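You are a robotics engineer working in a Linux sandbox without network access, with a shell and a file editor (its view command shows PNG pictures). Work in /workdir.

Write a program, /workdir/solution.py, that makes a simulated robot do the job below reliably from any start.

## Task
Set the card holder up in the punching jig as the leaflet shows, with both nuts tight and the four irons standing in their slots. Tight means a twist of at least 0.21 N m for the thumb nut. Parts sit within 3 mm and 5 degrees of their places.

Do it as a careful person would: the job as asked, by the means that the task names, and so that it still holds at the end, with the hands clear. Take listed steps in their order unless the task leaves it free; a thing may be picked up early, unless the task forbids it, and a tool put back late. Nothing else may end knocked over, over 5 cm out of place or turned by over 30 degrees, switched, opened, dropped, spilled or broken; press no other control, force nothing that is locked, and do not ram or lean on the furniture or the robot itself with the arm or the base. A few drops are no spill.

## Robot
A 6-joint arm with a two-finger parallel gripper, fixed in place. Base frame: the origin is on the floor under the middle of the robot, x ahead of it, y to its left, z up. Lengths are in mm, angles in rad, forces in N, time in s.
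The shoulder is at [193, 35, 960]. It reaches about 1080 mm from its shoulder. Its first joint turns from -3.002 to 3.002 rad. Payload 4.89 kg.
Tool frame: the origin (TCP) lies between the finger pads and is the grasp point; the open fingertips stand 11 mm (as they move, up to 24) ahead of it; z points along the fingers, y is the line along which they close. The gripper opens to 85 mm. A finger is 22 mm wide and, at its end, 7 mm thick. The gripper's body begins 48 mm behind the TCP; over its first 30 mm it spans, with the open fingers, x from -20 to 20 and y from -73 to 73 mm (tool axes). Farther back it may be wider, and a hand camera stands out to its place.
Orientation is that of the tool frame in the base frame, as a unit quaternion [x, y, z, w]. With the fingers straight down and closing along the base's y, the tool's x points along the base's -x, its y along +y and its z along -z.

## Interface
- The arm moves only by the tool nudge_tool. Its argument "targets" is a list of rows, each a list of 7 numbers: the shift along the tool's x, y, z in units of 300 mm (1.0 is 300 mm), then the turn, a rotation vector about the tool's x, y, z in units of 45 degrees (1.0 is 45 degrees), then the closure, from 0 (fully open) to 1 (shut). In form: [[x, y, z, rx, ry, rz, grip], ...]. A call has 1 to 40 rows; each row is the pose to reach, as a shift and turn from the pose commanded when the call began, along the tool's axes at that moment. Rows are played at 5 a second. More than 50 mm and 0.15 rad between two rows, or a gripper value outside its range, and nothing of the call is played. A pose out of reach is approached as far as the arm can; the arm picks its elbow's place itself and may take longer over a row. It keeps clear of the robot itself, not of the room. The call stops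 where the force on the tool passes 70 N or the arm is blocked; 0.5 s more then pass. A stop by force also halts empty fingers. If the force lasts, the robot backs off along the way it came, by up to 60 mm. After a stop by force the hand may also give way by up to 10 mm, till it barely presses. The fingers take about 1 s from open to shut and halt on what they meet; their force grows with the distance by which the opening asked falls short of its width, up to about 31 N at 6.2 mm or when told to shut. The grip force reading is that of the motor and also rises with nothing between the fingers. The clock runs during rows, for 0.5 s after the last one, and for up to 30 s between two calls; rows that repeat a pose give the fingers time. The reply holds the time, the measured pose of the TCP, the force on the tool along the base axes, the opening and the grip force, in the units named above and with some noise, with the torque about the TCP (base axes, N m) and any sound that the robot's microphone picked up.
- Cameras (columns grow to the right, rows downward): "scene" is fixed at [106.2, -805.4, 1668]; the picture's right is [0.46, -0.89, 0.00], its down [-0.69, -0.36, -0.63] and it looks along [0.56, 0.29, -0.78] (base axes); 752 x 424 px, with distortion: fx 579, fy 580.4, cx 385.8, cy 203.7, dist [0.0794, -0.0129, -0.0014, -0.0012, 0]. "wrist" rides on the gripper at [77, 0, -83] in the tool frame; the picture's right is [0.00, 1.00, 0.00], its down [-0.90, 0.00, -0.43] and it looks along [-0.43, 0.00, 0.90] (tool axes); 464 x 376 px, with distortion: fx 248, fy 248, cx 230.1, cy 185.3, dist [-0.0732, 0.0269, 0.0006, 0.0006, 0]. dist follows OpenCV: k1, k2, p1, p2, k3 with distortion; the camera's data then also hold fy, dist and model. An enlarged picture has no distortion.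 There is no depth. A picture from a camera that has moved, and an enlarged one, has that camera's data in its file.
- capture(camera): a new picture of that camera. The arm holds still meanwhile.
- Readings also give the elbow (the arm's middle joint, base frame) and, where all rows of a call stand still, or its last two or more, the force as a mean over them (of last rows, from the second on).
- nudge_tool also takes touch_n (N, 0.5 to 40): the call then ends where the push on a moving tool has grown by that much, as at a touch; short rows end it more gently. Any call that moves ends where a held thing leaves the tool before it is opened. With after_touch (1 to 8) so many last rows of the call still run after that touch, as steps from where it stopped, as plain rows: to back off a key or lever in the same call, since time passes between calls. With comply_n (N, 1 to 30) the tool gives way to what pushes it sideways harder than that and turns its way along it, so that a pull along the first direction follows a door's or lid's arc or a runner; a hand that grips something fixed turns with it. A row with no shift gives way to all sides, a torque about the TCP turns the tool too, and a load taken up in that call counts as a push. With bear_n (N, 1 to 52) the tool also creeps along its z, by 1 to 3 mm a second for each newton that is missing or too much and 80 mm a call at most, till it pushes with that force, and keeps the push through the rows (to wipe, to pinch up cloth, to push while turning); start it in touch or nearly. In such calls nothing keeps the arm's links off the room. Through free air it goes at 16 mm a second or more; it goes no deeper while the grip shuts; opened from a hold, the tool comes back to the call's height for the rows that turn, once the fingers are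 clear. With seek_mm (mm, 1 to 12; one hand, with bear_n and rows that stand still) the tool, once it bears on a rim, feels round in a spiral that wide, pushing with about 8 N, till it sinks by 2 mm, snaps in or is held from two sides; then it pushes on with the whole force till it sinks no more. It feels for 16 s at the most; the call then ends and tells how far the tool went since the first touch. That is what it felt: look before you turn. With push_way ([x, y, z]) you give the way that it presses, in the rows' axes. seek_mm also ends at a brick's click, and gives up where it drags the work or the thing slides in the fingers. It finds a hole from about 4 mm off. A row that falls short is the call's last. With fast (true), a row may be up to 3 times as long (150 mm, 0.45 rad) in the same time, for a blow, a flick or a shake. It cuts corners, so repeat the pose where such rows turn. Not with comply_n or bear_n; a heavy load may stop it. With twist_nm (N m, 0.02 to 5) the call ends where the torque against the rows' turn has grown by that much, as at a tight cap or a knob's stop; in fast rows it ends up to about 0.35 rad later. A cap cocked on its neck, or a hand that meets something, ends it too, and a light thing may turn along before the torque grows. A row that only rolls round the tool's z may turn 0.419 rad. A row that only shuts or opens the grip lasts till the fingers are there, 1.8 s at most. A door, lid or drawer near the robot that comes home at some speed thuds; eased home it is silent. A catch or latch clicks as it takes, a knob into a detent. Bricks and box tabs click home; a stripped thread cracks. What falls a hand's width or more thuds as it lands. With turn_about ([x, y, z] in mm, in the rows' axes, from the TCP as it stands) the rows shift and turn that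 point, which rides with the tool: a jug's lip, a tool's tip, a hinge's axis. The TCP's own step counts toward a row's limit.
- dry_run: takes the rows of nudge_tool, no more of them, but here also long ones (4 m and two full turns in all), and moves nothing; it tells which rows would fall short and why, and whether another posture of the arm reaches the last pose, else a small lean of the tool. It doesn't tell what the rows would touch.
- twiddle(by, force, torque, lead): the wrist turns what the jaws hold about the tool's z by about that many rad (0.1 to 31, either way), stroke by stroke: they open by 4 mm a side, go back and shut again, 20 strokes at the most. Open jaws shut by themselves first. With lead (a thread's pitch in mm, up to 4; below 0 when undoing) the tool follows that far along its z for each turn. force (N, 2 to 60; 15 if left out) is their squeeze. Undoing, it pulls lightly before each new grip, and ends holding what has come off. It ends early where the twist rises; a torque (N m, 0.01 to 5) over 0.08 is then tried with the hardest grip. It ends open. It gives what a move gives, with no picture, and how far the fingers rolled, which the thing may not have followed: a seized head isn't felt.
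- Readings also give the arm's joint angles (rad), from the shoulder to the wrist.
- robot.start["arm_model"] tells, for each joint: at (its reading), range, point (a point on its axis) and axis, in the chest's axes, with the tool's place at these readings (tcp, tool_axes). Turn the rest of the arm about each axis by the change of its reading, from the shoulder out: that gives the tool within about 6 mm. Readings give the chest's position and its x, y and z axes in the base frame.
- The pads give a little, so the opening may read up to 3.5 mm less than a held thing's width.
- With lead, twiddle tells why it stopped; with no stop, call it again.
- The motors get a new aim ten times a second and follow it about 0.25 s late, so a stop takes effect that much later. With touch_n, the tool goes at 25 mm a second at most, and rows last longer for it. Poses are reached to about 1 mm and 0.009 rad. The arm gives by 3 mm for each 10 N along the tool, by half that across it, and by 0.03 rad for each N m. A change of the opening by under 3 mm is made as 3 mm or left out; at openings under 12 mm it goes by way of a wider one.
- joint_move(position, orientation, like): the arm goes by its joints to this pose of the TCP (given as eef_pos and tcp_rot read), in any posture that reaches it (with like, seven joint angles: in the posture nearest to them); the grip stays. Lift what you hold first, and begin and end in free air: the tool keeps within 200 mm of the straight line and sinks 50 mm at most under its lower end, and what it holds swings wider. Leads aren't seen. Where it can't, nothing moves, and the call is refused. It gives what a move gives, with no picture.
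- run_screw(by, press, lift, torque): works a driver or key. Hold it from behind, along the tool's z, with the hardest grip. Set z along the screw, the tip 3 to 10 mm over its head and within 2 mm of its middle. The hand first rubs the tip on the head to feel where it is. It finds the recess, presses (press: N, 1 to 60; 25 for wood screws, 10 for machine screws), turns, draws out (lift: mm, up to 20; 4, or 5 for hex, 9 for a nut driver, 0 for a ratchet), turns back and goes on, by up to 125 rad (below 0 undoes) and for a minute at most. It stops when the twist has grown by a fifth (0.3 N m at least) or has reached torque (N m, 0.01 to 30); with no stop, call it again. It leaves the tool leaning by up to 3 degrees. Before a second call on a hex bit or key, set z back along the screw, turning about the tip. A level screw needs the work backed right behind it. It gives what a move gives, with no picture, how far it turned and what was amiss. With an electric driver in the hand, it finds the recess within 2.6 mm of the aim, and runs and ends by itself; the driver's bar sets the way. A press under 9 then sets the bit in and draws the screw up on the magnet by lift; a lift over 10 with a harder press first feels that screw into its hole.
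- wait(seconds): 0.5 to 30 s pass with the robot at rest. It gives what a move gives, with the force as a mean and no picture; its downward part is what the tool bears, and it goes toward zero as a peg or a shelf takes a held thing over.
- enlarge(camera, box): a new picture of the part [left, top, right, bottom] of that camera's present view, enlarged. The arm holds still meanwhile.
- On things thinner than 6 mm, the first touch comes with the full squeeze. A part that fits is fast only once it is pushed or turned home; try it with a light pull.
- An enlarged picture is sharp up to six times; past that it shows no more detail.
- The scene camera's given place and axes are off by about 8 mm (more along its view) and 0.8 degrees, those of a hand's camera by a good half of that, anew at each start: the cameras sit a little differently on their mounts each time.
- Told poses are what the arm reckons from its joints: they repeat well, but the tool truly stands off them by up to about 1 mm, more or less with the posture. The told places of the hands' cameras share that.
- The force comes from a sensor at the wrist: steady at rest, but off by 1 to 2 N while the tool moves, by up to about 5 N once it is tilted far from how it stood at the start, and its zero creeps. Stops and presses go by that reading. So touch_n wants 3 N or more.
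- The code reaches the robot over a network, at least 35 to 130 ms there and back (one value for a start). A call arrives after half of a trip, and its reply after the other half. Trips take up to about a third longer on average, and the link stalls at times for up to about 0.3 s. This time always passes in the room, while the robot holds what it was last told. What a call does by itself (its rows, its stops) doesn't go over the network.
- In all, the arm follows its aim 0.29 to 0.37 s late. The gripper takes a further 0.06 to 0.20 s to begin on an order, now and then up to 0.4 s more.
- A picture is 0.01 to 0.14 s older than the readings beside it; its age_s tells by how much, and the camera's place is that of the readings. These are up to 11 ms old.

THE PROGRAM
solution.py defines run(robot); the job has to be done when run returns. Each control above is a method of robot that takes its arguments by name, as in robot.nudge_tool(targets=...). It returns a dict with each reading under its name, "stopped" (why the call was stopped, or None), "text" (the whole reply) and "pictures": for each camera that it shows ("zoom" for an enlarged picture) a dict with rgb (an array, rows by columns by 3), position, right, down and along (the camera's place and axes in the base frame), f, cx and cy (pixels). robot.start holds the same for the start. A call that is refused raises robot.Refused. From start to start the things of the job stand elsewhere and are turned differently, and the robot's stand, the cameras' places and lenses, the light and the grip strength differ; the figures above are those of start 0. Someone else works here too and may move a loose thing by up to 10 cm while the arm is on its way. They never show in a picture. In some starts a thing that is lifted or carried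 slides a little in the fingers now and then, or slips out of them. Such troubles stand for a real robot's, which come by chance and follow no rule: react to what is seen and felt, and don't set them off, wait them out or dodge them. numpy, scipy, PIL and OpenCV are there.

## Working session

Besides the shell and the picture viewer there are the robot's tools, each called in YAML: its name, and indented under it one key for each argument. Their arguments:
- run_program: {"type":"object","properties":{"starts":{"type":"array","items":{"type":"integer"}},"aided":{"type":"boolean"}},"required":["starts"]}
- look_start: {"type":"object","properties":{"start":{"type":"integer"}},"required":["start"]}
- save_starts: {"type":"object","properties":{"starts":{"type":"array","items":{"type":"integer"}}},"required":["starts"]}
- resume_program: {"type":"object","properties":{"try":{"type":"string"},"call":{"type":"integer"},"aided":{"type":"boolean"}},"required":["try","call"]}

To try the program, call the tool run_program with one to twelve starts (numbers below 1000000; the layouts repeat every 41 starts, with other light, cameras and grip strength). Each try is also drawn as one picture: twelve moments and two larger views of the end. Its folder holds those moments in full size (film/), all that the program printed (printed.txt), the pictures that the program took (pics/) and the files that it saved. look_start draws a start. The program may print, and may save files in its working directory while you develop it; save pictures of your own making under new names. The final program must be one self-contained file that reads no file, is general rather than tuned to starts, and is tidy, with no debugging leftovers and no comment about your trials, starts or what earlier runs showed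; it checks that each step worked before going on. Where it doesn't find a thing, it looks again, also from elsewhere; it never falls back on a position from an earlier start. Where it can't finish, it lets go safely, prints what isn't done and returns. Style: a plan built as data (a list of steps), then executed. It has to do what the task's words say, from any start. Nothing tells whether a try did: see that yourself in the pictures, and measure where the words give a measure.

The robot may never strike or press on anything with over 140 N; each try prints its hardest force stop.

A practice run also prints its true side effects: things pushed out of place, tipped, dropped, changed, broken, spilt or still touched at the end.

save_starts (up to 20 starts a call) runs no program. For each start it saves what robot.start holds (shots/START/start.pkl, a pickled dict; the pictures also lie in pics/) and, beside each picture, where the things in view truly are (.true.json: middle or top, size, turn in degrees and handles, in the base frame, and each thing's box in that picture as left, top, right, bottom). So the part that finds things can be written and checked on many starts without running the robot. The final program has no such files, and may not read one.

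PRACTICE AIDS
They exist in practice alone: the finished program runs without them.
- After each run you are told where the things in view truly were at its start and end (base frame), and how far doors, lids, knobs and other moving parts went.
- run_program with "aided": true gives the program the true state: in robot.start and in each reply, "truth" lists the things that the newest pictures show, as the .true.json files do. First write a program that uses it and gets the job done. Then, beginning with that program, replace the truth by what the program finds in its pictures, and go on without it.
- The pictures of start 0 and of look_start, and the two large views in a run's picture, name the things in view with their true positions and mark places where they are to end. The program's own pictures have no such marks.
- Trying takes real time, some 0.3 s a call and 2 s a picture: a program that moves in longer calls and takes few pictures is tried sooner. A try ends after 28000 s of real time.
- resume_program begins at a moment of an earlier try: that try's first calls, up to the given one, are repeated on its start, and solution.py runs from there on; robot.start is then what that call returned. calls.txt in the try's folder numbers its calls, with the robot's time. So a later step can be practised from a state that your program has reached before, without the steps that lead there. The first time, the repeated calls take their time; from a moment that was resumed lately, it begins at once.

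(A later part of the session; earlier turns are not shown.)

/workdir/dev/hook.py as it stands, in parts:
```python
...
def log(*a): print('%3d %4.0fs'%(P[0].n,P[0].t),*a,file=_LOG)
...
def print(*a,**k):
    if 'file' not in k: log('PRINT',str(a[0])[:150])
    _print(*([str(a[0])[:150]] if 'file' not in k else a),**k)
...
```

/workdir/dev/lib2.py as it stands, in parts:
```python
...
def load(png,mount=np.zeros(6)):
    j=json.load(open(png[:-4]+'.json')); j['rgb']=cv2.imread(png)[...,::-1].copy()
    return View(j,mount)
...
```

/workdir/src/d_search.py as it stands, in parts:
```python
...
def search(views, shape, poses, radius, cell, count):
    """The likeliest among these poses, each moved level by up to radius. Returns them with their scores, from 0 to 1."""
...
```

```bash
cd /workdir && cat src/a_*.py src/b_*.py; cat dev/mk.py dev/ed.py
```

```text
"""Set the card holder up in the punching jig, in the order that the leaflet shows.

Lengths are in mm and angles in rad. A pose is a 4x4 matrix. A part's frame lies in the
middle of its top face, with x along its long side and z up.
"""
import math
from contextlib import suppress
from dataclasses import dataclass, replace
from functools import lru_cache
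from itertools import product

import cv2
import numpy as np
from scipy.ndimage import gaussian_filter1d
from scipy.spatial.distance import cdist
from scipy.spatial.transform import Rotation


class Trouble(Exception):
    """A step did not work as it should."""


# ---------------------------------------------------------------- geometry

UP = np.array([0.0, 0.0, 1.0])


def wrap(angle, period=2 * math.pi):
    return (angle + period / 2) % period - period / 2


def unit(vectors):
    return vectors / (np.linalg.norm(vectors, axis=-1, keepdims=True) + 1e-12)


def turned(vector):
    return cv2.Rodrigues(np.asarray(vector, float))[0]


def turn_of(matrix):
    return Rotation.from_matrix(matrix).as_rotvec()


def frame(place, axes):
    pose = np.eye(4)
    pose[:3, :3], pose[:3, 3] = axes, place
    return pose


def level(x, y, z, yaw=0.0):
    return frame((x, y, z), turned((0, 0, yaw)))


def carry(pose, points):
    return np.asarray(points, float) @ pose[:3, :3].T + pose[:3, 3]


def yaw_of(pose):
    return math.atan2(pose[1, 0], pose[0, 0])


def tilt_of(pose):
    return math.acos(min(1.0, pose[2, 2]))


def stepped(pose, step):
    """The pose, shifted along and turned about its own axes."""
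    return pose @ frame(step[:3], turned(step[3:]))


def upright(pose, depth):
    """The pose, set upright about the point so far down its axis."""
    return level(*(carry(pose, (0, 0, -depth)) + depth * UP), yaw_of(pose))


def seen_from(base, pose):
    return np.linalg.inv(base) @ pose


def apart(a, b):
    """Level distance between two poses."""
    return float(np.linalg.norm(a[:2, 3] - b[:2, 3]))


# ---------------------------------------------------------------- the arm

FINGERS_DOWN = frame((0, 0, 0), np.diag([-1.0, 1.0, -1.0]))
FULL_GAP = 85.0
CAMERA_PLACE = (77, 0, -83)     # in the tool's frame
FELL_SHORT = "it fell short"
WRIST_RANGE = 2.95
WRIST_BACK, WRIST_LINK, STRETCH = 242.0, 100.0, 810.0


def tip_reach(gap):
    """How far the fingertips stand ahead of the TCP at this opening."""
    return float(np.interp(gap, (0, 15, 30, 50, 60, 70.4, 78, 85), (24, 24.2, 23.7, 21.2, 19.1, 16.2, 13.6, 10.9)))


def tool_at(place, yaw, lean=0.0):
    """Fingers down, or leaning the way of yaw; the hand camera stands behind the TCP and looks that way."""
    return stepped(level(*place, yaw), (0, 0, 0, 0, -lean, 0)) @ FINGERS_DOWN


def heading(tool):
    return math.atan2(-tool[0, 1], tool[1, 1])


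def lean_of(tool):
    return math.acos(min(1.0, -tool[2, 2]))


def raised(pose, height):
    return level(0, 0, height) @ pose


def at_height(pose, z):
    return raised(pose, z - pose[2, 3])


class Arm:
    """Moves to poses in the base frame. Rows count from the commanded pose, which is not
    told, so a small Kalman filter keeps track of it from the measured ones."""

    SCATTER = np.diag([0.35 ** 2] * 2 + [0.6 ** 2] + [0.003 ** 2] * 3)

    def __init__(self, robot):
        self.robot = robot
        model = robot.start["arm_model"]
        self.axis = np.array(model["point"][0][:2]) + robot.start["chest position"][:2]
        self.shoulder_z = robot.start["chest position"][2]
        self.side = abs(np.dot(np.subtract(model["tcp"], model["point"][0]), model["axis"][1]))
        self.opening = robot.start["finger_gap"]
        self.lost_at = None
        self.read(robot.start)
        self.resync()

    def read(self, reply):
        self.reply = reply
        self.pose = frame(reply["eef_pos"], Rotation.from_quat(reply["tcp_rot"]).as_matrix())
        self.gap = reply["finger_gap"]
        self.twist = reply["moment"][2]
        self.joints = reply["joint angles"]
        return reply

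    def resync(self):
        self.aim, self.doubt = self.pose.copy(), 4 * self.SCATTER

    def polar(self, place):
        x, y = np.asarray(place)[:2] - self.axis
        return math.hypot(x, y), math.atan2(y, x)

    def shoulder_turn(self, place):
        radius, bearing = self.polar(place)
        return bearing - math.asin(min(1.0, self.side / radius))

    def wrist(self, tool):
        """The middles of the wrist's outer and inner joint, and the inner one's axis."""
        outer = carry(tool, (0, 0, -WRIST_BACK))
        turn = self.shoulder_turn(outer)
        across = np.array([-math.sin(turn), math.cos(turn), 0])
        return outer, outer - WRIST_LINK * unit(np.cross(tool[:3, 2], across)), across

    def wrist_turn(self, tool):
        return math.atan2(*self.wrist(tool)[2] @ tool[:3, :2])

    def ceiling(self, tool):
        """The greatest height at which the arm reaches this place with the tool turned so."""
        _, inner, across = self.wrist(at_height(tool, 0))
        out = (inner[:2] - self.axis) @ (across[1], -across[0])
        return self.shoulder_z - inner[2] + math.sqrt(STRETCH ** 2 - out ** 2) if 150 < out < STRETCH else 0.0

    def reaches(self, tool):
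        return tool[2, 3] < self.ceiling(tool) and abs(self.wrist_turn(tool)) < WRIST_RANGE

    def path(self, goal, stride):
        """Poses from the present aim to the goal: round the robot, and with the wrist in its range."""
        start = self.aim
        (r0, b0), (r1, b1) = self.polar(start[:3, 3]), self.polar(goal[:3, 3])
        b1 = b0 + wrap(b1 - b0)
        wrist_now = self.joints[6] + wrap(self.wrist_turn(start) - self.joints[6])
        swing = wrap(self.shoulder_turn(goal[:3, 3]) - self.shoulder_turn(start[:3, 3])) - self.wrist_turn(goal) + wrist_now
        swing += wrap(heading(goal) - heading(start) - swing)
        rest = turn_of((turned((0, 0, swing)) @ start[:3, :3]).T @ goal[:3, :3])
        length = math.hypot(r1 - r0, max(r0, r1) * (b1 - b0), goal[2, 3] - start[2, 3])
        count = max(1, math.ceil(length / stride), math.ceil((abs(swing) + np.linalg.norm(rest)) / 0.14))
        shares = np.arange(1, count + 1) / count
        if count > 1 and stride > 15:
            shares = np.r_[0.4 / count, shares[:-1], 1 - 0.3 / count, 1]
        poses = []
        for s in shares:
            radius, bearing = r0 + s * (r1 - r0), b0 + s * (b1 - b0)
            place = (*(self.axis + radius * np.array([math.cos(bearing), math.sin(bearing)])),
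                     start[2, 3] + s * (goal[2, 3] - start[2, 3]))
            poses.append(frame(place, turned((0, 0, s * swing)) @ start[:3, :3] @ turned(s * rest)))
        return poses

    def play(self, poses, **options):
        """One call of rows. Returns why it stopped, or None."""
        start, closure = self.aim, min(1.0, max(0.0, 1 - self.opening / FULL_GAP))
        rows = [[*map(float, step[:3, 3] / 300), *map(float, turn_of(step[:3, :3]) / (math.pi / 4)), closure]
                for step in (seen_from(start, pose) for pose in poses)]
        why = self.read(self.robot.nudge_tool(targets=rows, **options))["stopped"]
        way = poses[-1][:3, 3] - start[:3, 3]
        if why and "left the tool" in why:
            self.lost_at = self.pose
        if why and "row's line" in why and 0 < np.linalg.norm(way) and np.allclose(start[:3, :3], poses[-1][:3, :3], atol=0.01):
            way = way / np.linalg.norm(way)
            self.aim = frame(start[:3, 3] + way * (way @ (self.pose - start)[:3, 3]), start[:3, :3])
            self.doubt[:3, :3] += np.outer(way, way)
        elif why or set(options) - {"touch_n"}:
            self.resync()
        elif np.linalg.norm((self.pose - poses[-1])[:3, 3]) > 5:
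            self.resync()
            why = FELL_SHORT
        else:
            self.aim = poses[-1]
            if not options and any(apart(pose, start) > 1.5 or abs(pose[2, 0] - start[2, 0]) + abs(pose[2, 1] - start[2, 1]) > 0.01 for pose in poses):
                self.track(way)
        return why

    def track(self, way):
        lever = np.eye(6)
        lever[:3, 3:] = np.cross(np.eye(3), way).T
        doubt = lever @ self.doubt @ lever.T + 0.01 * self.SCATTER
        gain = doubt @ np.linalg.inv(doubt + self.SCATTER)
        step = gain @ np.r_[(self.pose - self.aim)[:3, 3], turn_of(self.pose[:3, :3] @ self.aim[:3, :3].T)]
        self.aim = frame(self.aim[:3, 3] + step[:3], turned(step[3:]) @ self.aim[:3, :3])
        self.doubt = (np.eye(6) - gain) @ doubt

    def move(self, *goals, stride=40.0, **options):
        """Go through the goals in turn. Returns why the arm stopped short, or None."""
        for goal in goals:
            poses = self.path(goal, stride)
            size = 40 if np.allclose(goal[:3, :3], self.aim[:3, :3], atol=0.5) and len(poses) < 39 else 20
            for first in range(0, len(poses), size):
                part = poses[first:first + size]
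                why = self.play(part + part[-1:], **options)
                if why:
                    return why
        return None

    def settle(self, goal, point, within):
        """The arm comes to rest up to a millimetre off its aim, and elsewhere after each little nod.
        Nod until this point of the tool stands over its place at the goal."""
        for count in range(12):
            if np.linalg.norm((carry(goal, point) - carry(self.pose, point))[:2]) < within + 0.02 * count:
                return
            nod = stepped(goal, (0, 0, 0, 0.02 * math.cos(2.4 * count), 0.02 * math.sin(2.4 * count), 0))
            self.play([nod, nod, goal, goal])

    def fingers(self, opening):
        self.opening = opening
        return self.play([self.aim] * 3)

    def twiddle(self, **options):
        why = self.read(self.robot.twiddle(**options))["stopped"]
        self.opening = self.gap
        self.resync()
        return why
"""mk.py [final] [resume=DIR:STEP] [only=python-expr] [extra=file]"""
import sys,glob,pickle
o=dict(a.split('=',1) if '=' in a else (a,1) for a in sys.argv[1:])
s=''.join(open(f).read() for f in sorted(glob.glob('/workdir/src/[a-z]_*.py')))
if 'final' not in o:
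    s+=open('/workdir/dev/hook.py').read()
    if 'resume' in o:
        d,k=o['resume'].split(':'); b=open(f'/workdir/runs/{d}/state{k}.pkl','rb').read(); s+='RESUME=%r\n'%b; print('resume at call',pickle.loads(b)['call'])
    if 'only' in o: s+='ONLY=%s\n'%o['only']
    if 'drops' in o: s+='DROPS=%s\n'%o['drops']
    if 'seed' in o: s+='SEED=%s\n'%o['seed']
    if 'extra' in o: s+=open(o['extra']).read()
open('/workdir/solution.py','w').write(s); compile(s,'solution.py','exec')
def sub(f,a,b,n=1):
    import glob
    f=glob.glob('/workdir/src/'+f+'_*.py')[0] if len(f)==1 else f
    s=open(f).read(); assert s.count(a)>=1,(f,a); assert n==0 or s.count(a)==n,(f,a,s.count(a)); open(f,'w').write(s.replace(a,b))
```

```bash
cd /workdir && cp -r src tmp/src_v3 && cat src/c_*.py src/d_*.py
```

```text
# ---------------------------------------------------------------- pictures


class View:
    """One picture, with the camera's place corrected by the error of its mount."""

    def __init__(self, picture, mount=np.zeros(6)):
        self.rgb = picture["rgb"].astype(np.float32)
        u, _, vt = np.linalg.svd(np.array([picture["right"], picture["down"], picture["along"]]).T)
        self.told = frame(picture["position"], u @ vt)
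        self.focal = np.array([picture["f"], picture.get("fy", picture["f"])])
        self.centre = np.array([picture["cx"], picture["cy"]])
        self.dist = picture.get("dist", np.zeros(5))
        self.remount(mount)

    def remount(self, mount):
        self.camera = stepped(self.told, mount)
        self.eye = self.camera[:3, 3]

    def project(self, points):
        local = (np.asarray(points, float) - self.eye) @ self.camera[:3, :3]
        flat = local[..., :2] / np.maximum(local[..., 2:], 1.0)
        if np.any(self.dist):
            square = np.minimum((flat ** 2).sum(-1, keepdims=True), 2.0)
            flat = flat * (1 + self.dist[0] * square + self.dist[1] * square ** 2)
        return flat * self.focal + self.centre

    def shows(self, pixels, margin=3):
        size = np.array(self.rgb.shape[1::-1])
        return ((pixels > margin) & (pixels < size - 1 - margin)).all(-1)

    def sample(self, pixels):
        pixels = pixels.astype(np.float32)
        return cv2.remap(self.rgb, pixels[..., 0], pixels[..., 1], cv2.INTER_LINEAR, borderMode=cv2.BORDER_REPLICATE)


def tones(rgb):
    """Log colours: steps in them do not depend on the exposure or the colour cast."""
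    return np.log(rgb + 12.0)


@dataclass
class Outline:
    """Points on a part's edges, in its frame."""
    points: np.ndarray
    along: np.ndarray       # the edge's direction
    outward: np.ndarray     # away from the part
    wall: np.ndarray        # height of the wall below, whose foot is the edge seen from outside
    tints: np.ndarray = None    # mixes of log colours, one of which falls across the edge

    def hollow(self):
        return replace(self, outward=-self.outward)

    def tinted(self, *tints):
        return replace(self, tints=np.array(tints, float))

    def seen(self, eye):
        """The edges of walls that face the eye move down to the wall's foot."""
        facing = ((eye - self.points) * self.outward).sum(1) > 0
        return replace(self, points=self.points - np.outer(facing * self.wall, UP))


class Solid:
    """A part made of convex pieces, each given by its corners. Marks are edges that show within
    its silhouette; below the cut it goes on, or is hidden."""

    def __init__(self, pieces, spacing, tints, marks=(), cut=-math.inf):
        self.pieces, self.spacing, self.tints, self.marks, self.cut = pieces, spacing, np.array(tints, float), marks, cut
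        self.points, self.wall = np.concatenate(pieces), np.zeros(1)

    def seen(self, eye):
        """The silhouette from this place."""
        ahead = unit(self.points.mean(0) - eye)
        right = unit(np.cross(ahead, (0.36, 0.48, 0.8)))
        plane = np.linalg.norm(eye) * np.array([right, np.cross(right, ahead)]).T

        def flat(points):
            return (points - eye) @ plane / ((points - eye) @ ahead)[:, None]

        hulls = [piece[cv2.convexHull(flat(piece).astype(np.float32), returnPoints=False)[:, 0]] for piece in self.pieces]
        sides = [(corners, unit(np.roll(corners, -1, 0) - corners)[:, ::-1] * (1, -1)) for corners in map(flat, hulls)]
        points, along = [], []
        for k, hull in enumerate(hulls):
            edges = np.roll(hull, -1, 0) - hull
            marks = np.r_[0, np.cumsum(np.linalg.norm(np.roll(sides[k][0], -1, 0) - sides[k][0], axis=1))]
            stops = np.arange(self.spacing / 2, marks[-1], self.spacing)
            edge = np.searchsorted(marks, stops) - 1
            spots = hull[edge] + edges[edge] * ((stops - marks[edge]) / np.diff(marks)[edge])[:, None]
            free = spots[:, 2] > self.cut
            for corners, normals in sides[:k] + sides[k + 1:]:
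                free &= (flat(spots) @ normals.T - (corners * normals).sum(1)).max(1) > 0.1
            points.append(spots[free])
            along.append(unit(edges[edge][free]))
        points, along = np.concatenate(points), np.concatenate(along)
        silhouette = Outline(points, along, unit(np.cross(points - eye, along)), np.zeros(len(points)))
        return joined([silhouette, *self.marks]).tinted(*self.tints)


def slabs(*sections, at=(0, 0)):
    """The corners of level rectangles, each given by half its length and width, and its height."""
    return np.array([(at[0] + i * half_x, at[1] + j * half_y, z) for half_x, half_y, z in sections for i in (-1, 1) for j in (-1, 1)])


def drum(radius, top, foot):
    return np.concatenate([ring(radius, 32, (0, 0, z)).points for z in (top, foot)])


def curve(points, wall=0.0, face=UP):
    """An edge through these points, running anticlockwise round a face."""
    points = np.asarray(points, float)
    along = unit(np.gradient(points, axis=0))
    return Outline(points, along, np.cross(along, face), np.full(len(points), float(wall)))


def line(a, b, spacing, margin=0.0, wall=0.0, face=UP):
    a, b = np.array(a, float), np.array(b, float)
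    length = np.linalg.norm(b - a)
    shares = np.linspace(margin, length - margin, max(2, int((length - 2 * margin) / spacing) + 1)) / length
    return curve(a + shares[:, None] * (b - a), wall, face)


def joined(outlines):
    return Outline(*(np.concatenate([getattr(each, name) for each in outlines]) for name in ("points", "along", "outward", "wall")))


def box(half_x, half_y, spacing, margin, at=(0, 0, 0), wall=0.0):
    corners = np.array([(-half_x, -half_y, 0), (half_x, -half_y, 0), (half_x, half_y, 0), (-half_x, half_y, 0)]) + at
    return joined([line(corners[k - 1], corners[k], spacing, margin, wall) for k in range(4)])


def ring(radius, count, at=(0, 0, 0), wall=0.0, arc=2 * math.pi):
    angles = math.pi + ((np.arange(count) + 0.5) / count - 0.5) * arc
    outward = np.c_[np.cos(angles), np.sin(angles), np.zeros(count)]
    return Outline(outward * radius + at, np.cross(UP, outward), outward, np.full(count, float(wall)))


def trace(view, outline, pose, reach):
    """Look for the edge within reach (mm) of each point. Returns the points, where in the picture
    their edges are, the edges' normals there, which were found, and the pixels to a mm."""
    outline = outline.seen(carry(np.linalg.inv(pose), view.eye))
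    points = outline.points
    pixels = view.project(carry(pose, points))
    along = unit(view.project(carry(pose, points + 0.1 * outline.along)) - pixels)
    normals = along[:, ::-1] * (1, -1)
    normals *= np.sign(((view.project(carry(pose, points + 0.1 * outline.outward)) - pixels) * normals).sum(1))[:, None]
    scale = view.focal[0] / np.linalg.norm(pose[:3, 3] - view.eye)
    span = math.ceil(max(2.0, reach * scale))
    offsets = np.arange(-span - 3, span + 3.01, 0.5)
    across = pixels[:, None] + normals[:, None] * offsets[None, :, None]
    colours = sum(view.sample(across + k * along[:, None]) for k in (-2, -1, 0, 1, 2)) / 5
    slope = 2 * gaussian_filter1d(colours, 2.0, axis=1, order=1, mode="nearest")
    fall = (-(slope / (colours + 12.0)) @ outline.tints.T).max(2)
    steep = np.linalg.norm(slope, axis=2)
    rows = np.arange(len(points))
    peak = (fall * np.exp(-0.5 * (offsets / span) ** 2))[:, 6:-6].argmax(1) + 6
    near = peak[:, None] + np.arange(-3, 4)
    best = near[rows, steep[rows[:, None], near].argmax(1)]
    before, top, after = (steep[rows, best + k] for k in (-1, 0, 1))
    found_at = offsets[best] + 0.5 * np.clip(0.5 * (before - after) / np.minimum(before - 2 * top + after, -1e-6), -1, 1)
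    found = view.shows(pixels) & (fall[rows, peak] > 0.018) & (top > 1.5)
    return points, pixels + normals * found_at[:, None], normals, found, scale


def solve(misses, sigmas, start, softness):
    """Robust least squares; sigmas tell how far each unknown is likely to be from zero."""
    sigmas, values = np.asarray(sigmas, float), np.array(start, float)
    free = np.flatnonzero(sigmas)
    for _ in range(4):
        miss = misses(values)
        slopes = np.stack([(misses(values + 1e-3 * sigmas * (np.arange(len(sigmas)) == k)) - miss) / 1e-3 for k in free], 1)
        weights = 1 / (softness ** 2 + miss ** 2) / (1 + (miss / (3 * softness)) ** 2)
        normal = slopes.T @ (slopes * weights[:, None]) + np.eye(len(free))
        values[free] -= sigmas[free] * np.linalg.solve(normal, slopes.T @ (weights * miss) + values[free] / sigmas[free])
    return values


def edge_misses(views, traces, pose):
    """How far (mm) the traced edges lie from where the pose puts them."""
    return np.concatenate([((view.project(carry(pose, points[found])) - edges[found]) * normals[found]).sum(1) / scale
                           for view, (points, edges, normals, found, scale) in zip(views, traces)])


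def agreement(views, traces, pose):
    """The share of the outline that lies on edges, among the edges of the direction that fares worst."""
    within = max(0.35, 0.9 / min(scale for *_, scale in traces))
    ways = np.concatenate([normals[found] for _, _, normals, found, _ in traces])[np.abs(edge_misses(views, traces, pose)) < within]
    whole = np.concatenate([normals * np.where(view.shows(edges), 1.0, 0.4)[:, None] for view, (_, edges, normals, *_) in zip(views, traces)])
    return float(np.linalg.eigvals(np.linalg.solve(whole.T @ whole + 1e-6 * np.eye(2), ways.T @ ways)).real.min())


def refine(views, shape, guess, sigmas, reach, about=None):
    """Fit a shape to the pictures, by shifts and turns in its own frame or in another.
    Returns its pose and how well it agrees with them."""
    about, step = guess if about is None else about, np.zeros(6)

    def posed(step):
        return stepped(about, step) @ seen_from(about, guess)

    for span in [reach * 0.55 ** k for k in range(8) if reach * 0.55 ** k > 0.6] + [0.6, 0.6]:
        traces = [trace(view, shape, posed(step), span) for view in views]
        step = solve(lambda values: edge_misses(views, traces, posed(values)), sigmas, step, span / 4)
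    return posed(step), agreement(views, traces, posed(step))


def calibrate(views, outline, guess):
    """Find the error of the hand camera's mount, and the pose of a level part that all the views show."""
    values = np.zeros(9)

    def posed(values):
        for view in views:
            view.remount(values[:6])
        return stepped(guess, np.r_[values[6:8], 0, 0, 0, values[8]])

    for span in (9, 6, 3.5, 2, 1, 0.7):
        traces = [trace(view, outline, posed(values), span) for view in views]
        values = solve(lambda values: edge_misses(views, traces, posed(values)), [4] * 3 + [0.01] * 3 + [10, 10, 0.05], values, span / 4)
    return values[:6], posed(values), agreement(views, traces, posed(values))


def plan_view(view, centre, half, cell):
    """The picture as a map of the level plane through centre, and which of its cells the camera sees."""
    steps = np.arange(-half, half + 1) * cell
    pixels = view.project(np.stack([*np.meshgrid(steps, steps), np.zeros((len(steps),) * 2)], -1) + centre)
    blur = 0.4 * cell * view.focal[0] / np.linalg.norm(centre - view.eye)
    rgb = cv2.GaussianBlur(view.rgb, (0, 0), blur) if blur > 0.5 else view.rgb
    pixels = np.clip(pixels, -10, 10000).astype(np.float32)
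    return cv2.remap(rgb, pixels[..., 0], pixels[..., 1], cv2.INTER_LINEAR, borderMode=cv2.BORDER_REPLICATE), view.shows(pixels)


def edge_maps(rgb, seen, tint, directions):
    """For each direction, how clearly the tint falls that way at or beside each cell."""
    feature = cv2.GaussianBlur((tones(rgb) @ tint).astype(np.float32), (0, 0), 0.8)
    fall = -np.stack(np.gradient(feature)[::-1], -1)
    size = np.linalg.norm(fall, axis=-1) + 1e-6
    clear = seen * size ** 2 / (size ** 2 + 0.05 ** 2)
    maps = []
    for angle in np.arange(directions) * 2 * math.pi / directions:
        agree = np.maximum(0, fall @ (math.cos(angle), math.sin(angle)) / size) ** 8
        maps.append(cv2.blur(cv2.dilate((clear * agree).astype(np.float32), np.ones((3, 3))), (2, 2)))
    return np.array(maps)


def stencil(shape, pose, eye, centre, cell, directions):
    """Some points of the outline, cast from the eye on the map round centre: their cells and the directions that they face."""
    outline = shape.seen(carry(np.linalg.inv(pose), eye))
    picks = np.linspace(0, len(outline.points) - 1, min(len(outline.points), 64)).astype(int)

    def cast(points):
        rays = carry(pose, points[picks]) - eye
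        return (eye - centre + rays * (centre[2] - eye[2]) / rays[:, 2:])[:, :2]

    points = cast(outline.points)
    ways = (cast(outline.points + 0.1 * outline.along) - points)[:, ::-1] * (1, -1)
    ways *= np.sign(((cast(outline.points + 0.1 * outline.outward) - points) * ways).sum(1))[:, None]
    bins = np.rint(np.arctan2(ways[:, 1], ways[:, 0]) / (2 * math.pi) * directions).astype(int) % directions
    return np.rint(np.clip(points / cell, -150, 150)).astype(int), bins


def search(views, shape, poses, radius, cell, count):
    """The likeliest among these poses, each moved level by up to radius. Returns them with their scores, from 0 to 1."""
    directions, inner = 24, math.ceil(radius / cell)
    centre = np.mean([middle_of(shape, pose) for pose in poses], axis=0) - shape.wall.mean() / 2 * UP
    eyes = [view.eye if radius < 0.4 * np.linalg.norm(view.eye - centre) else centre + 1e4 * UP for view in views]
    stencils = [[stencil(shape, pose, eye, centre, cell, directions) for eye in eyes] for pose in poses]
    rim, side = max(np.abs(cells).max() for each in stencils for cells, _ in each) + 1, 2 * inner + 1
    maps = [np.max([edge_maps(rgb, seen, tint, directions) for tint in shape.tints], axis=0)
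            for rgb, seen in (plan_view(view, centre, inner + rim, cell) for view in views)]
    best, which = np.zeros((side, side), np.float32), np.zeros((side, side), int)
    for index, each in enumerate(stencils):
        score = sum(sum(edges[k, y:y + side, x:x + side] for k, (x, y) in zip(bins, cells + rim)) / len(bins)
                    for edges, (cells, bins) in zip(maps, each)) / len(views)
        which[score > best] = index
        best = np.maximum(best, score)
    found = []
    for _ in range(count):
        row, column = np.unravel_index(best.argmax(), best.shape)
        found.append((level((column - inner - 0.5) * cell, (row - inner - 0.5) * cell, 0) @ poses[which[row, column]], float(best[row, column])))
        cv2.circle(best, (int(column), int(row)), max(2, round(0.4 * rim)), 0, -1)
    return found


def middle_of(shape, pose):
    return carry(pose, (shape.points.min(0) + shape.points.max(0)) / 2)


def size_of(shape):
    return float(np.linalg.norm(shape.points - middle_of(shape, np.eye(4)), axis=1).max())


def grain(shape):
    """The cell of a map and the step in yaw that suit a shape's size."""
    cell = float(np.clip(min(size_of(shape) / 25, np.ptp(shape.points[:, :2], axis=0).min() / 6), 0.7, 3.0))
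    return cell, 1.5 * cell / size_of(shape)


def swung(shape, pose, swing):
    """The pose, turned by steps up to swing either way about the vertical through the shape's middle."""
    step, middle = grain(shape)[1], middle_of(shape, pose)
    count = round(swing / step)
    return [level(*middle, k * step) @ level(*-middle) @ pose for k in range(-count, count + 1)]


def locate(views, shape, guess, sigmas, radius, swing, about=None):
    """The best fit within radius and swing of the guess, and its agreement."""
    fits = [refine(views, shape, guess, sigmas, 3.0, about)]
    if fits[0][1] < 0.75:
        cell = grain(shape)[0]
        fits += [refine(views, shape, pose, sigmas, 2.5 * cell, about)
                 for pose, _ in search(views, shape, swung(shape, guess, swing), radius, cell, 3)]
    return max(fits, key=lambda fit: fit[1])
```

```bash
cd /workdir && cat dev/hook.py dev/moved.py dev/sum.py dev/sum2.py dev/x4.py; ls runs | tail -30
```

```text
# ================= dev hook
import pickle, time, sys
_LOG=open('log.txt','w',buffering=1)
_TR=open('truth.pkl','wb')
def show(p): return '[%.1f %.1f %.1f y%.1f t%.1f]'%(*p[:3,3],math.degrees(yaw_of(p)),math.degrees(tilt_of(p)))
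class Proxy:
    def __init__(s,r): s.r=r; s.start=r.start; s.Refused=r.Refused; s.n=0; s.truth={}; s.t=0; s.pic=0
    def __getattr__(s,name):
        def call(**k):
            fake=False
            if name=='nudge_tool' and ARMED[0] and W[0].held and np.abs(k['targets'][-1][:3]).max()>.003:
                rows=k['targets']; ARMED[0]-=len(rows)
                if ARMED[0]<=0:
                    i=max(0,ARMED[0]+len(rows)-1); ARMED[0]=0; fake=True; rows=(rows+rows[-1:]*5)[:min(40,i+5)]
                    k['targets']=[r[:6]+[r[6] if j<i else max(0,1-(W[0].arm.gap+14)/85)] for j,r in enumerate(rows)]
            rep=getattr(s.r,name)(**k); s.n+=1
            if fake: rep['stopped']='INJECTED: the held thing left the tool'
            pass; s.t=rep.get('time',s.t)
            why=rep.get('stopped')
            if why and "row's line" not in why: log('   STOP',name,why[:70],rep.get('eef_pos'))
            if 'twist_nm' in k or (name=='twiddle' and why): log('   MOMENT',rep['moment'],rep['finger_gap'],rep['finger_force'])
            snd=[l for l in rep['text'].split('\n') if 'sound' in l.lower() or 'heard' in l.lower() or 'microphone' in l.lower()]
            if snd: log('   SOUND',snd[0][:120])
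            if rep.get('truth'):
                s.last=rep['truth']
                if name=='enlarge': pickle.dump((s.n,rep['truth']),_TR); _TR.flush()
                for t in rep['truth']:
                    same=s.truth.setdefault(t['name'],[]); c=np.array(t['centre'])
                    if not any(np.linalg.norm(c-o)<2.5 for o in same):
                        if len(same)>=(2 if any(w in t['name'] for w in('washer','nut','stitching')) else 1) and name in('enlarge','capture') and not(W[0] and W[0].held and W[0].held.kind.name==t['name']): log('   TRUTH',t['name'],t['centre'],t['yaw'],t.get('tilt'))
                        same.append(c)
            return rep
        return call
P=[None]; W=[None]; ARMED=[0]; DROPS={}
def log(*a): print('%3d %4.0fs'%(P[0].n,P[0].t),*a,file=_LOG)
def true_near(name,pose,h):
    c=carry(pose,(0,0,-h/2)); L=[t for t in getattr(P[0],'last',[]) if t['name']==name]
    if not L: return ''
    t=min(L,key=lambda t:np.linalg.norm(c-t['centre']))
    return 'T%s y%.0f t%s'%(np.round(np.r_[t['centre'][:2]-c[:2],t['centre'][2]-c[2] if fallen(pose) else t['foot_top_z'][0]-c[2]+h/2],1),wrap(t['yaw']-math.degrees(yaw_of(pose)),180),t.get('tilt'))
def wrapm(cls,name,after):
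    f=getattr(cls,name)
    def g(s,*a,**k):
        pre=None if getattr(s,'hold',None) is None else s.hold.copy()
        r=f(s,*a,**k); after(s,a,r,pre); return r
    setattr(cls,name,g)
_refine=refine; _locate=locate; LAST=[0,None]; FITS=[]
def locate(*a):
    r=_locate(*a); LAST[:]=r[1],r[0]; return r
def refine(*a):
    r=_refine(*a); FITS.append((a[2],)+r); del FITS[:-6]; return r
def BEST(): return max(FITS,key=lambda f:f[2])
def slid(): g,p,sh=FITS[-1]; return 'steady%s%.2f slid%s%.2f'%(show(seen_from(g,LAST[1])),LAST[0],show(seen_from(g,p)),sh)
_settle=Arm.settle
def settle(s,g,pt,w):
    n=P[0].n; _settle(s,g,pt,w)
    if w<.3 and P[0].n-n>8: log('  settle',P[0].n-n,np.round((carry(s.pose,pt)-carry(g,pt))[:2],2))
Arm.settle=settle
wrapm(Bench,'find_fixtures',lambda s,a,r,p:log('fixtures',*[show(x) for x in s.places.values()]))
wrapm(Bench,'survey',lambda s,a,r,p:log('survey',np.round(s.mount*[1,1,1,1e3,1e3,1e3],1),*[f.name[:4]+show(x) for f,x in s.places.items()],true_near(JIG.name,s.places[JIG],14)))
wrapm(Bench,'glance',lambda s,a,r,p:log(' glance',a[0].name,'%.2f'%LAST[0],show(seen_from(s.places[a[0]],LAST[1]))) if r is None or LAST[0]<.35 or apart(r,s.places[a[0]])>(.9 if a[0] is JIG else 3) else None)
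wrapm(Worker,'best_grasp',lambda s,a,r,p:log(' grasp unease %.1f lean %.2f wrist %.1f'%(r[0],lean_of(r[1]),s.arm.wrist_turn(r[1]))) if r[0]>4 or lean_of(r[1])>.05 else None)
wrapm(Worker,'approach',lambda s,a,r,p:log(' found' if r is not None else ' NOT FOUND',show(a[0].pose),'%.2f'%LAST[0],true_near(a[0].kind.name,a[0].pose,a[0].kind.height)))
wrapm(Worker,'see_held',lambda s,a,r,p:log(' held','SLID' if np.allclose(s.arm.pose@s.hold,FITS[-1][1]) else '',slid(),'gap',s.arm.gap,true_near(s.held.kind.name,s.arm.pose@s.hold,s.held.kind.height)))
wrapm(Worker,'insert',lambda s,a,r,p:log(' insert short %.1f'%r,np.round((s.arm.pose-a[1])[:2,3],1),s.arm.reply['wrist_force']))
wrapm(Worker,'confirm',lambda s,a,r,p:log(' placed',show(seen_from(s.places[JIG]@a[0].seat,LAST[1])),'%.2f'%LAST[0],true_near(a[0].kind.name,s.places[JIG]@a[0].seat,a[0].kind.height)))
wrapm(Worker,'see_nut',lambda s,a,r,p:log(' nut rise %.1f'%r[1],*['%.2f'%f[2] for f in FITS[-3:]]))
wrapm(Worker,'put_down',lambda s,a,r,p:log(' put down',show(s.loose[0].pose)))
wrapm(Bench,'study',lambda s,a,r,p:log(' study',show(a[1]),'->','OK' if r is not None else 'no',show(BEST()[1]),'%.2f'%BEST()[2],true_near(a[0].name,BEST()[1],a[0].height)))
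wrapm(Bench,'leads',lambda s,a,r,p:log(' leads',*['%.0f,%.0f,t%.0f'%(*carry(x,(0,0,-a[0].height/2))[:2],math.degrees(tilt_of(x))) for x in r]))
_perform=Worker.perform
def perform(s,step):
    KI={k:i for i,k in enumerate(KINDS)}
    st=dict(mount=s.mount,table=s.table,places={f.name:p for f,p in s.places.items()},leaflet=s.leaflet,loose=[(KI[p.kind],p.home,p.pose,p.astray,p.lost_near) for p in s.loose],seated=[PLAN.index(x) for x in s.seated],step=PLAN.index(step),call=P[0].n,model=P[0].start['arm_model'],lens={**P[0].start['pictures']['wrist'],'rgb':None},lens_tool=s.lens_tool,opening=s.arm.opening,shift=s.plate_shift)
    pickle.dump(st,open('state%d.pkl'%PLAN.index(step),'wb'))
    log('STEP',PLAN.index(step),step,'(real %.0fs)'%(time.time()-T0)); return _perform(s,step)
Worker.perform=perform
_print=print
def print(*a,**k):
    if 'file' not in k: log('PRINT',str(a[0])[:150])
    _print(*([str(a[0])[:150]] if 'file' not in k else a),**k)
_run=run; _init=Bench.__init__; T0=time.time()
RESUME=None
def init(s,robot):
    W[0]=s
    if RESUME:
        st=pickle.loads(RESUME); robot.start['arm_model']=st['model']; robot.start['pictures']={'wrist':{**st['lens'],'rgb':np.zeros((376,464,3),np.uint8)}}
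    _init(s,robot)
    if RESUME:
        s.mount,s.table,s.leaflet,s.lens_tool=st['mount'],st['table'],st['leaflet'],st['lens_tool']; s.arm.opening=st['opening']; s.plate_shift=st.get('shift',np.eye(4) if st['step']>4 else None)
        s.places={f:st['places'][f.name] for f in (JIG,LEATHER_TRAY,IRON_TRAY)}; s.loose=[Part(KINDS[i],*p) for i,*p in st['loose']]; s.seated=[PLAN[i] for i in st['seated']]
        P[0].n=st['call']; FIRST[0]=st['step']
Bench.__init__=init
FIRST=[0]; SEED=0; ONLY=None
_perform2=Worker.perform
def perform2(s,step):
    i=PLAN.index(step)
    if i<FIRST[0] or (i and ONLY is not None and i not in ONLY): return True
    ARMED[0]=DROPS.get(i,0)
    if isinstance(ARMED[0],tuple): ARMED[0]=int(np.random.default_rng([i,SEED,int(abs(s.lens_tool[0,3]*10)),int(abs(P[0].start['pictures']['wrist']['f']*100))]).integers(*ARMED[0])); log('DROP at row',ARMED[0])
    ok=_perform2(s,step)
    if not ok and DROPS and i>4:
        log('PRINT FAILED STEP'); s.withdraw(); s.loose=[p for p in s.loose if p.lost_near is None]; return True
    return ok
Worker.perform=perform2
def run(robot):
    P[0]=Proxy(robot); _run(P[0]); log('END real %.0fs'%(time.time()-T0))

_perform3=Worker.perform
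def perform3(s,step):
    i=PLAN.index(step)
    rng=np.random.default_rng([i,SEED,int(abs(s.lens_tool[0,3]*10)),int(abs(P[0].start['pictures']['wrist']['f']*100))])
    def shift(about):
        a=rng.uniform(0,6.28); d=rng.uniform(40,95); w=rng.uniform(-.3,.3); log('PRINT BELIEF SHIFT',round(d),round(a,1),round(w,2))
        return level(*(about[:3,3]+(d*math.cos(a),d*math.sin(a),0)),w)@level(*-about[:3,3])
    what=MOVES.get(i)
    if what=='jig': s.places[JIG]=shift(s.places[JIG])@s.places[JIG]
    if what=='tray':
        t=step.kind.tray; T=shift(s.places[t]); s.places[t]=T@s.places[t]
        for p in s.loose:
            if p.kind.tray is t: p.pose=p.home=T@p.home
    if what=='part':
        p=next(p for p in s.loose if p.kind is step.kind); p.pose=p.home=shift(p.pose)@p.pose
    return _perform3(s,step)
Worker.perform=perform3
MOVES={1:'tray',2:'jig',3:'part',4:'tray',14:'jig'}
"""sum.py RUN : only the unusual lines of each log"""
import sys,glob,re
for f in sorted(glob.glob(f'/workdir/runs/{sys.argv[1]}_start*/log.txt')):
    print('==',f.split('/')[-2]); step=''; 
    for l in open(f):
        l=l.rstrip(); m=re.search(r'STEP (\d+)',l)
        if m: step=m.group(1); continue
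        odd=any(w in l for w in('PRINT','NOT FOUND','study','leads','glance','SLID','put down','SOUND','left the tool','END','DROP'))
        m=re.search(r'insert short (\S+)',l); odd|=bool(m and float(m.group(1))>3.2)
        m=re.search(r'(found|placed) \[.*?\] (\S+)',l); odd|=bool(m and float(m.group(2))<.62)
        m=re.search(r'steady\[.*?\](\S+) slid\[.*?\](\S+)',l); odd|=bool(m and max(float(m.group(1)),float(m.group(2)))<.55)
        m=re.search(r'unease (\S+)',l); odd|=bool(m and float(m.group(1))>7)
        if odd: print(step,l[:165])
"""sum2.py RUN STARTS.. : compact story of the drop steps"""
import sys,glob,re
for s in sys.argv[2:]:
    f=f'/workdir/runs/{sys.argv[1]}_start{s}/log.txt'; print('==',s); step=0
    for l in open(f):
        l=l.rstrip(); m=re.search(r'STEP (\d+)',l)
        if m: step=int(m.group(1)); continue
        if step<5 or any(w in l for w in('DROP','leads','SOUND','glance','STOP','END','settle','TRUTH','found [','-> no')): continue
        l=re.sub(r'study \[.*?\] -> OK','study',l); l=re.sub(r'PRINT .*?iron: ','! ',l); l=re.sub(r'steady\[.*?\](\S+) slid\[.*?\](\S+) gap \S+',r'\1 \2',l); l=re.sub(r' +\d+s ',' ',l); l=re.sub(r'insert short (\S+).*',r'short \1',l)
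        print(step,re.sub(' +',' ',l)[:110])
exec(open('/workdir/dev/lib2.py').read())
def worker(run,k):
    st=state(run,k); s0=pickle.load(open('shots/0/start.pkl','rb'))
    class R: pass
    r=R(); r.start=dict(s0); r.start['arm_model']=st['model']; r.Refused=Exception
    w=Worker(r); w.mount,w.table,w.leaflet=st['mount'],st['table'],st['leaflet']; w.plate_shift=st['shift']
    w.places={f:st['places'][f.name] for f in (JIG,LEATHER_TRAY,IRON_TRAY)}; w.loose=[Part(KINDS[i],*p) for i,*p in st['loose']]; w.seated=[PLAN[i] for i in st['seated']]
    return w
if __name__=='__main__':
  for run in sorted(glob.glob('runs/028_start*')):
    run=os.path.basename(run); out=[]
    for k in (13,14,15,16):
        w=worker(run,k); part=next(p for p in w.loose if p.kind is PLAN[k].kind)
        u,tool=w.best_grasp(part,w.seats(PLAN[k]))
        out.append('%.0f'%math.degrees(heading(seen_from(part.pose,tool))))
    print(run,out)
028_start12
028_start13
028_start14
028_start18
028_start4
028_start5
029_start0
029_start2
029_start3
029_start6
029_start7
029_start9
030_start10
030_start15
030_start16
030_start17
030_start19
030_start41
031_start15
031_start17
031_start43
031_start44
031_start47
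031_start48
032_start43
032_start44
032_start47
032_start48
032_start50
032_start57
```

```bash
cd /workdir && python3 dev/mk.py final && cat > dev/y1.py <<'E'
import glob,re,numpy as np
# pocket shares
F=[];H=[];Pl=[]
for f in sorted(glob.glob('runs/0[2-3][0-9]_start*/log.txt')):
    step=0
    for l in open(f):
        m=re.search(r'STEP (\d+)',l)
        if m: step=int(m.group(1)); continue
        if step!=3: continue
        m=re.search(r' found \[.*?\] (\S+)',l)
        if m: F.append((float(m.group(1)),f[5:16]))
        m=re.search(r' placed \[.*?\] (\S+)',l)
        if m: Pl.append((float(m.group(1)),f[5:16]))
        m=re.search(r'steady\[.*?\](\S+) slid\[.*?\](\S+)',l)
        if m: H.append((max(float(m.group(1)),float(m.group(2))),f[5:16]))
print(len(F),sorted(F)[:8]);print(sorted(H)[:8]);print(sorted(Pl)[:8])
# distances loss -> find
for f in sorted(glob.glob('runs/0[2-3][0-9]_start*/log.txt')):
    loss=None;step=0;out=[]
    for l in open(f):
        m=re.search(r'STEP (\d+)',l)
        if m: step=int(m.group(1)); loss=None; continue
        m=re.search(r'left the tool.*\[(.*?)\]',l)
        if m: loss=np.array(eval('['+m.group(1)+']'))
        m=re.search(r'study .*-> OK \[(\S+) (\S+) .*?\] (\S+) T\[(.*?)\]',l)
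        if m and loss is not None:
            T=np.array([float(x) for x in m.group(4).split()])
            out.append('%d:%d%s'%(step,np.hypot(float(m.group(1))-loss[0],float(m.group(2))-loss[1]),'' if np.abs(T[:2]).max()<8 else '(F)')); loss=None
    if out: print(f[5:16],*out)
E
python3 dev/y1.py; python3 - <<'E'
import json,glob
for s in (0,6,10):
    for f in glob.glob(f'/workdir/shots/{s}/pics/*scene*.true.json'):
        d=json.load(open(f)); d=d if isinstance(d,list) else d.get('things',d)
        for t in d:
            print(s,t['name'],t['centre'],t.get('size'))
E
```

```text
46 [(0.59, '024_start4/'), (0.6, '029_start2/'), (0.64, '024_start8/'), (0.69, '029_start2/'), (0.7, '032_start44'), (0.73, '024_start5/'), (0.76, '031_start44'), (0.76, '032_start48')]
[(0.65, '029_start6/'), (0.67, '029_start7/'), (0.68, '032_start44'), (0.73, '030_start16'), (0.74, '028_start1/'), (0.75, '032_start48'), (0.76, '027_start1/'), (0.77, '028_start14')]
[(0.47, '031_start47'), (0.48, '031_start48'), (0.5, '027_start5/'), (0.51, '030_start41'), (0.56, '027_start1/'), (0.56, '028_start1/'), (0.69, '028_start12'), (0.8, '028_start11')]
028_start14 1:1 15:2
029_start0/ 1:139 2:1 3:75 4:85
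029_start2/ 1:0 2:100 3:1 4:2
029_start3/ 1:0 2:1 3:4 4:86
029_start6/ 1:107 2:9(F) 3:15 4:18
029_start7/ 1:116 2:5 3:0 4:1
029_start9/ 1:0 2:115 3:3 4:2
030_start10 1:9 5:117 7:109 9:108 13:3 15:2
030_start15 5:1 7:127 9:109 13:96
030_start16 5:119 7:28 9:52 13:3 15:5
030_start17 5:0 7:94 9:72 13:83 15:3
030_start19 5:0 7:0 9:133 13:1 15:4
030_start41 5:1 7:115 9:137 13:0 15:1
031_start15 13:44 14:3 15:150 16:127
031_start17 13:3 14:2 15:151 16:6
031_start43 3:4 13:155 14:4 15:113 16:1
031_start44 13:5 14:0 15:266(F) 16:104
031_start47 13:142 14:88 15:72(F) 16:68
031_start48 13:87 13:39 13:38 14:3 15:131
032_start43 13:114 15:72 16:95
032_start44 1:5 13:2 15:28 15:12 15:10 16:77
032_start47 13:315(F) 15:146 16:144(F)
032_start48 4:1 13:100 13:67 15:235 16:112
032_start50 13:5 15:149 16:252(F)
032_start57 13:89 15:177 15:16 16:135
0 punching jig [775.0, -340.0, 775.0] [170.0, 110.0, 50.0]
0 punching pad [693.0, 76.0, 760.0] [100.0, 64.0, 10.0]
0 tan back panel [671.0, -47.0, 764.0] [100.0, 68.0, 2.0]
0 brown pocket panel [649.0, -170.0, 764.0] [100.0, 38.0, 2.0]
0 clear guide plate [650.0, -535.0, 779.0] [132.0, 67.0, 44.0]
0 fibre washer [573.0, -493.0, 765.0] [18.0, 18.0, 4.0]
0 fibre washer [576.0, -543.0, 765.0] [18.0, 18.0, 4.0]
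0 narrow stitching iron [578.0, -683.0, 807.0] [14.0, 8.0, 105.0]
0 narrow stitching iron [574.0, -593.0, 807.0] [14.0, 8.0, 105.0]
0 wide stitching iron [580.0, -728.0, 807.0] [22.0, 8.0, 105.0]
0 wide stitching iron [576.0, -638.0, 807.0] [22.0, 8.0, 105.0]
0 thumb nut [661.0, -654.0, 770.0] [28.0, 28.0, 31.0]
0 thumb nut [664.0, -714.0, 770.0] [28.0, 28.0, 31.0]
6 punching jig [676.0, -224.0, 775.0] [170.0, 110.0, 50.0]
6 punching pad [518.0, 205.0, 760.0] [100.0, 64.0, 10.0]
6 tan back panel [520.0, 80.0, 764.0] [100.0, 68.0, 2.0]
6 brown pocket panel [523.0, -45.0, 764.0] [100.0, 38.0, 2.0]
6 clear guide plate [552.0, -411.0, 779.0] [132.0, 67.0, 44.0]
6 fibre washer [476.0, -368.0, 765.0] [18.0, 18.0, 4.0]
6 fibre washer [477.0, -418.0, 765.0] [18.0, 18.0, 4.0]
6 narrow stitching iron [477.0, -558.0, 807.0] [14.0, 8.0, 105.0]
6 narrow stitching iron [474.0, -468.0, 807.0] [14.0, 8.0, 105.0]
6 wide stitching iron [478.0, -603.0, 807.0] [22.0, 8.0, 105.0]
6 wide stitching iron [475.0, -513.0, 807.0] [22.0, 8.0, 105.0]
6 thumb nut [560.0, -531.0, 770.0] [28.0, 28.0, 31.0]
6 thumb nut [562.0, -591.0, 770.0] [28.0, 28.0, 31.0]
6 iron tray [524.0, -482.0, 765.0] [300.0, 160.0, 31.0]
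10 punching jig [670.0, -10.0, 775.0] [170.0, 110.0, 50.0]
10 punching pad [610.0, 433.0, 760.0] [100.0, 64.0, 10.0]
10 tan back panel [593.0, 309.0, 764.0] [100.0, 68.0, 2.0]
10 brown pocket panel [575.0, 185.0, 764.0] [100.0, 38.0, 2.0]
10 clear guide plate [627.0, -238.0, 779.0] [132.0, 67.0, 44.0]
10 fibre washer [556.0, -188.0, 765.0] [18.0, 18.0, 4.0]
10 fibre washer [552.0, -238.0, 765.0] [18.0, 18.0, 4.0]
10 narrow stitching iron [538.0, -378.0, 807.0] [14.0, 8.0, 105.0]
10 narrow stitching iron [545.0, -288.0, 807.0] [14.0, 8.0, 105.0]
10 wide stitching iron [535.0, -422.0, 807.0] [22.0, 8.0, 105.0]
10 wide stitching iron [541.0, -333.0, 807.0] [22.0, 8.0, 105.0]
10 thumb nut [624.0, -359.0, 770.0] [28.0, 28.0, 31.0]
10 thumb nut [620.0, -418.0, 770.0] [28.0, 28.0, 31.0]
10 iron tray [592.0, -306.0, 765.0] [300.0, 160.0, 31.0]
```

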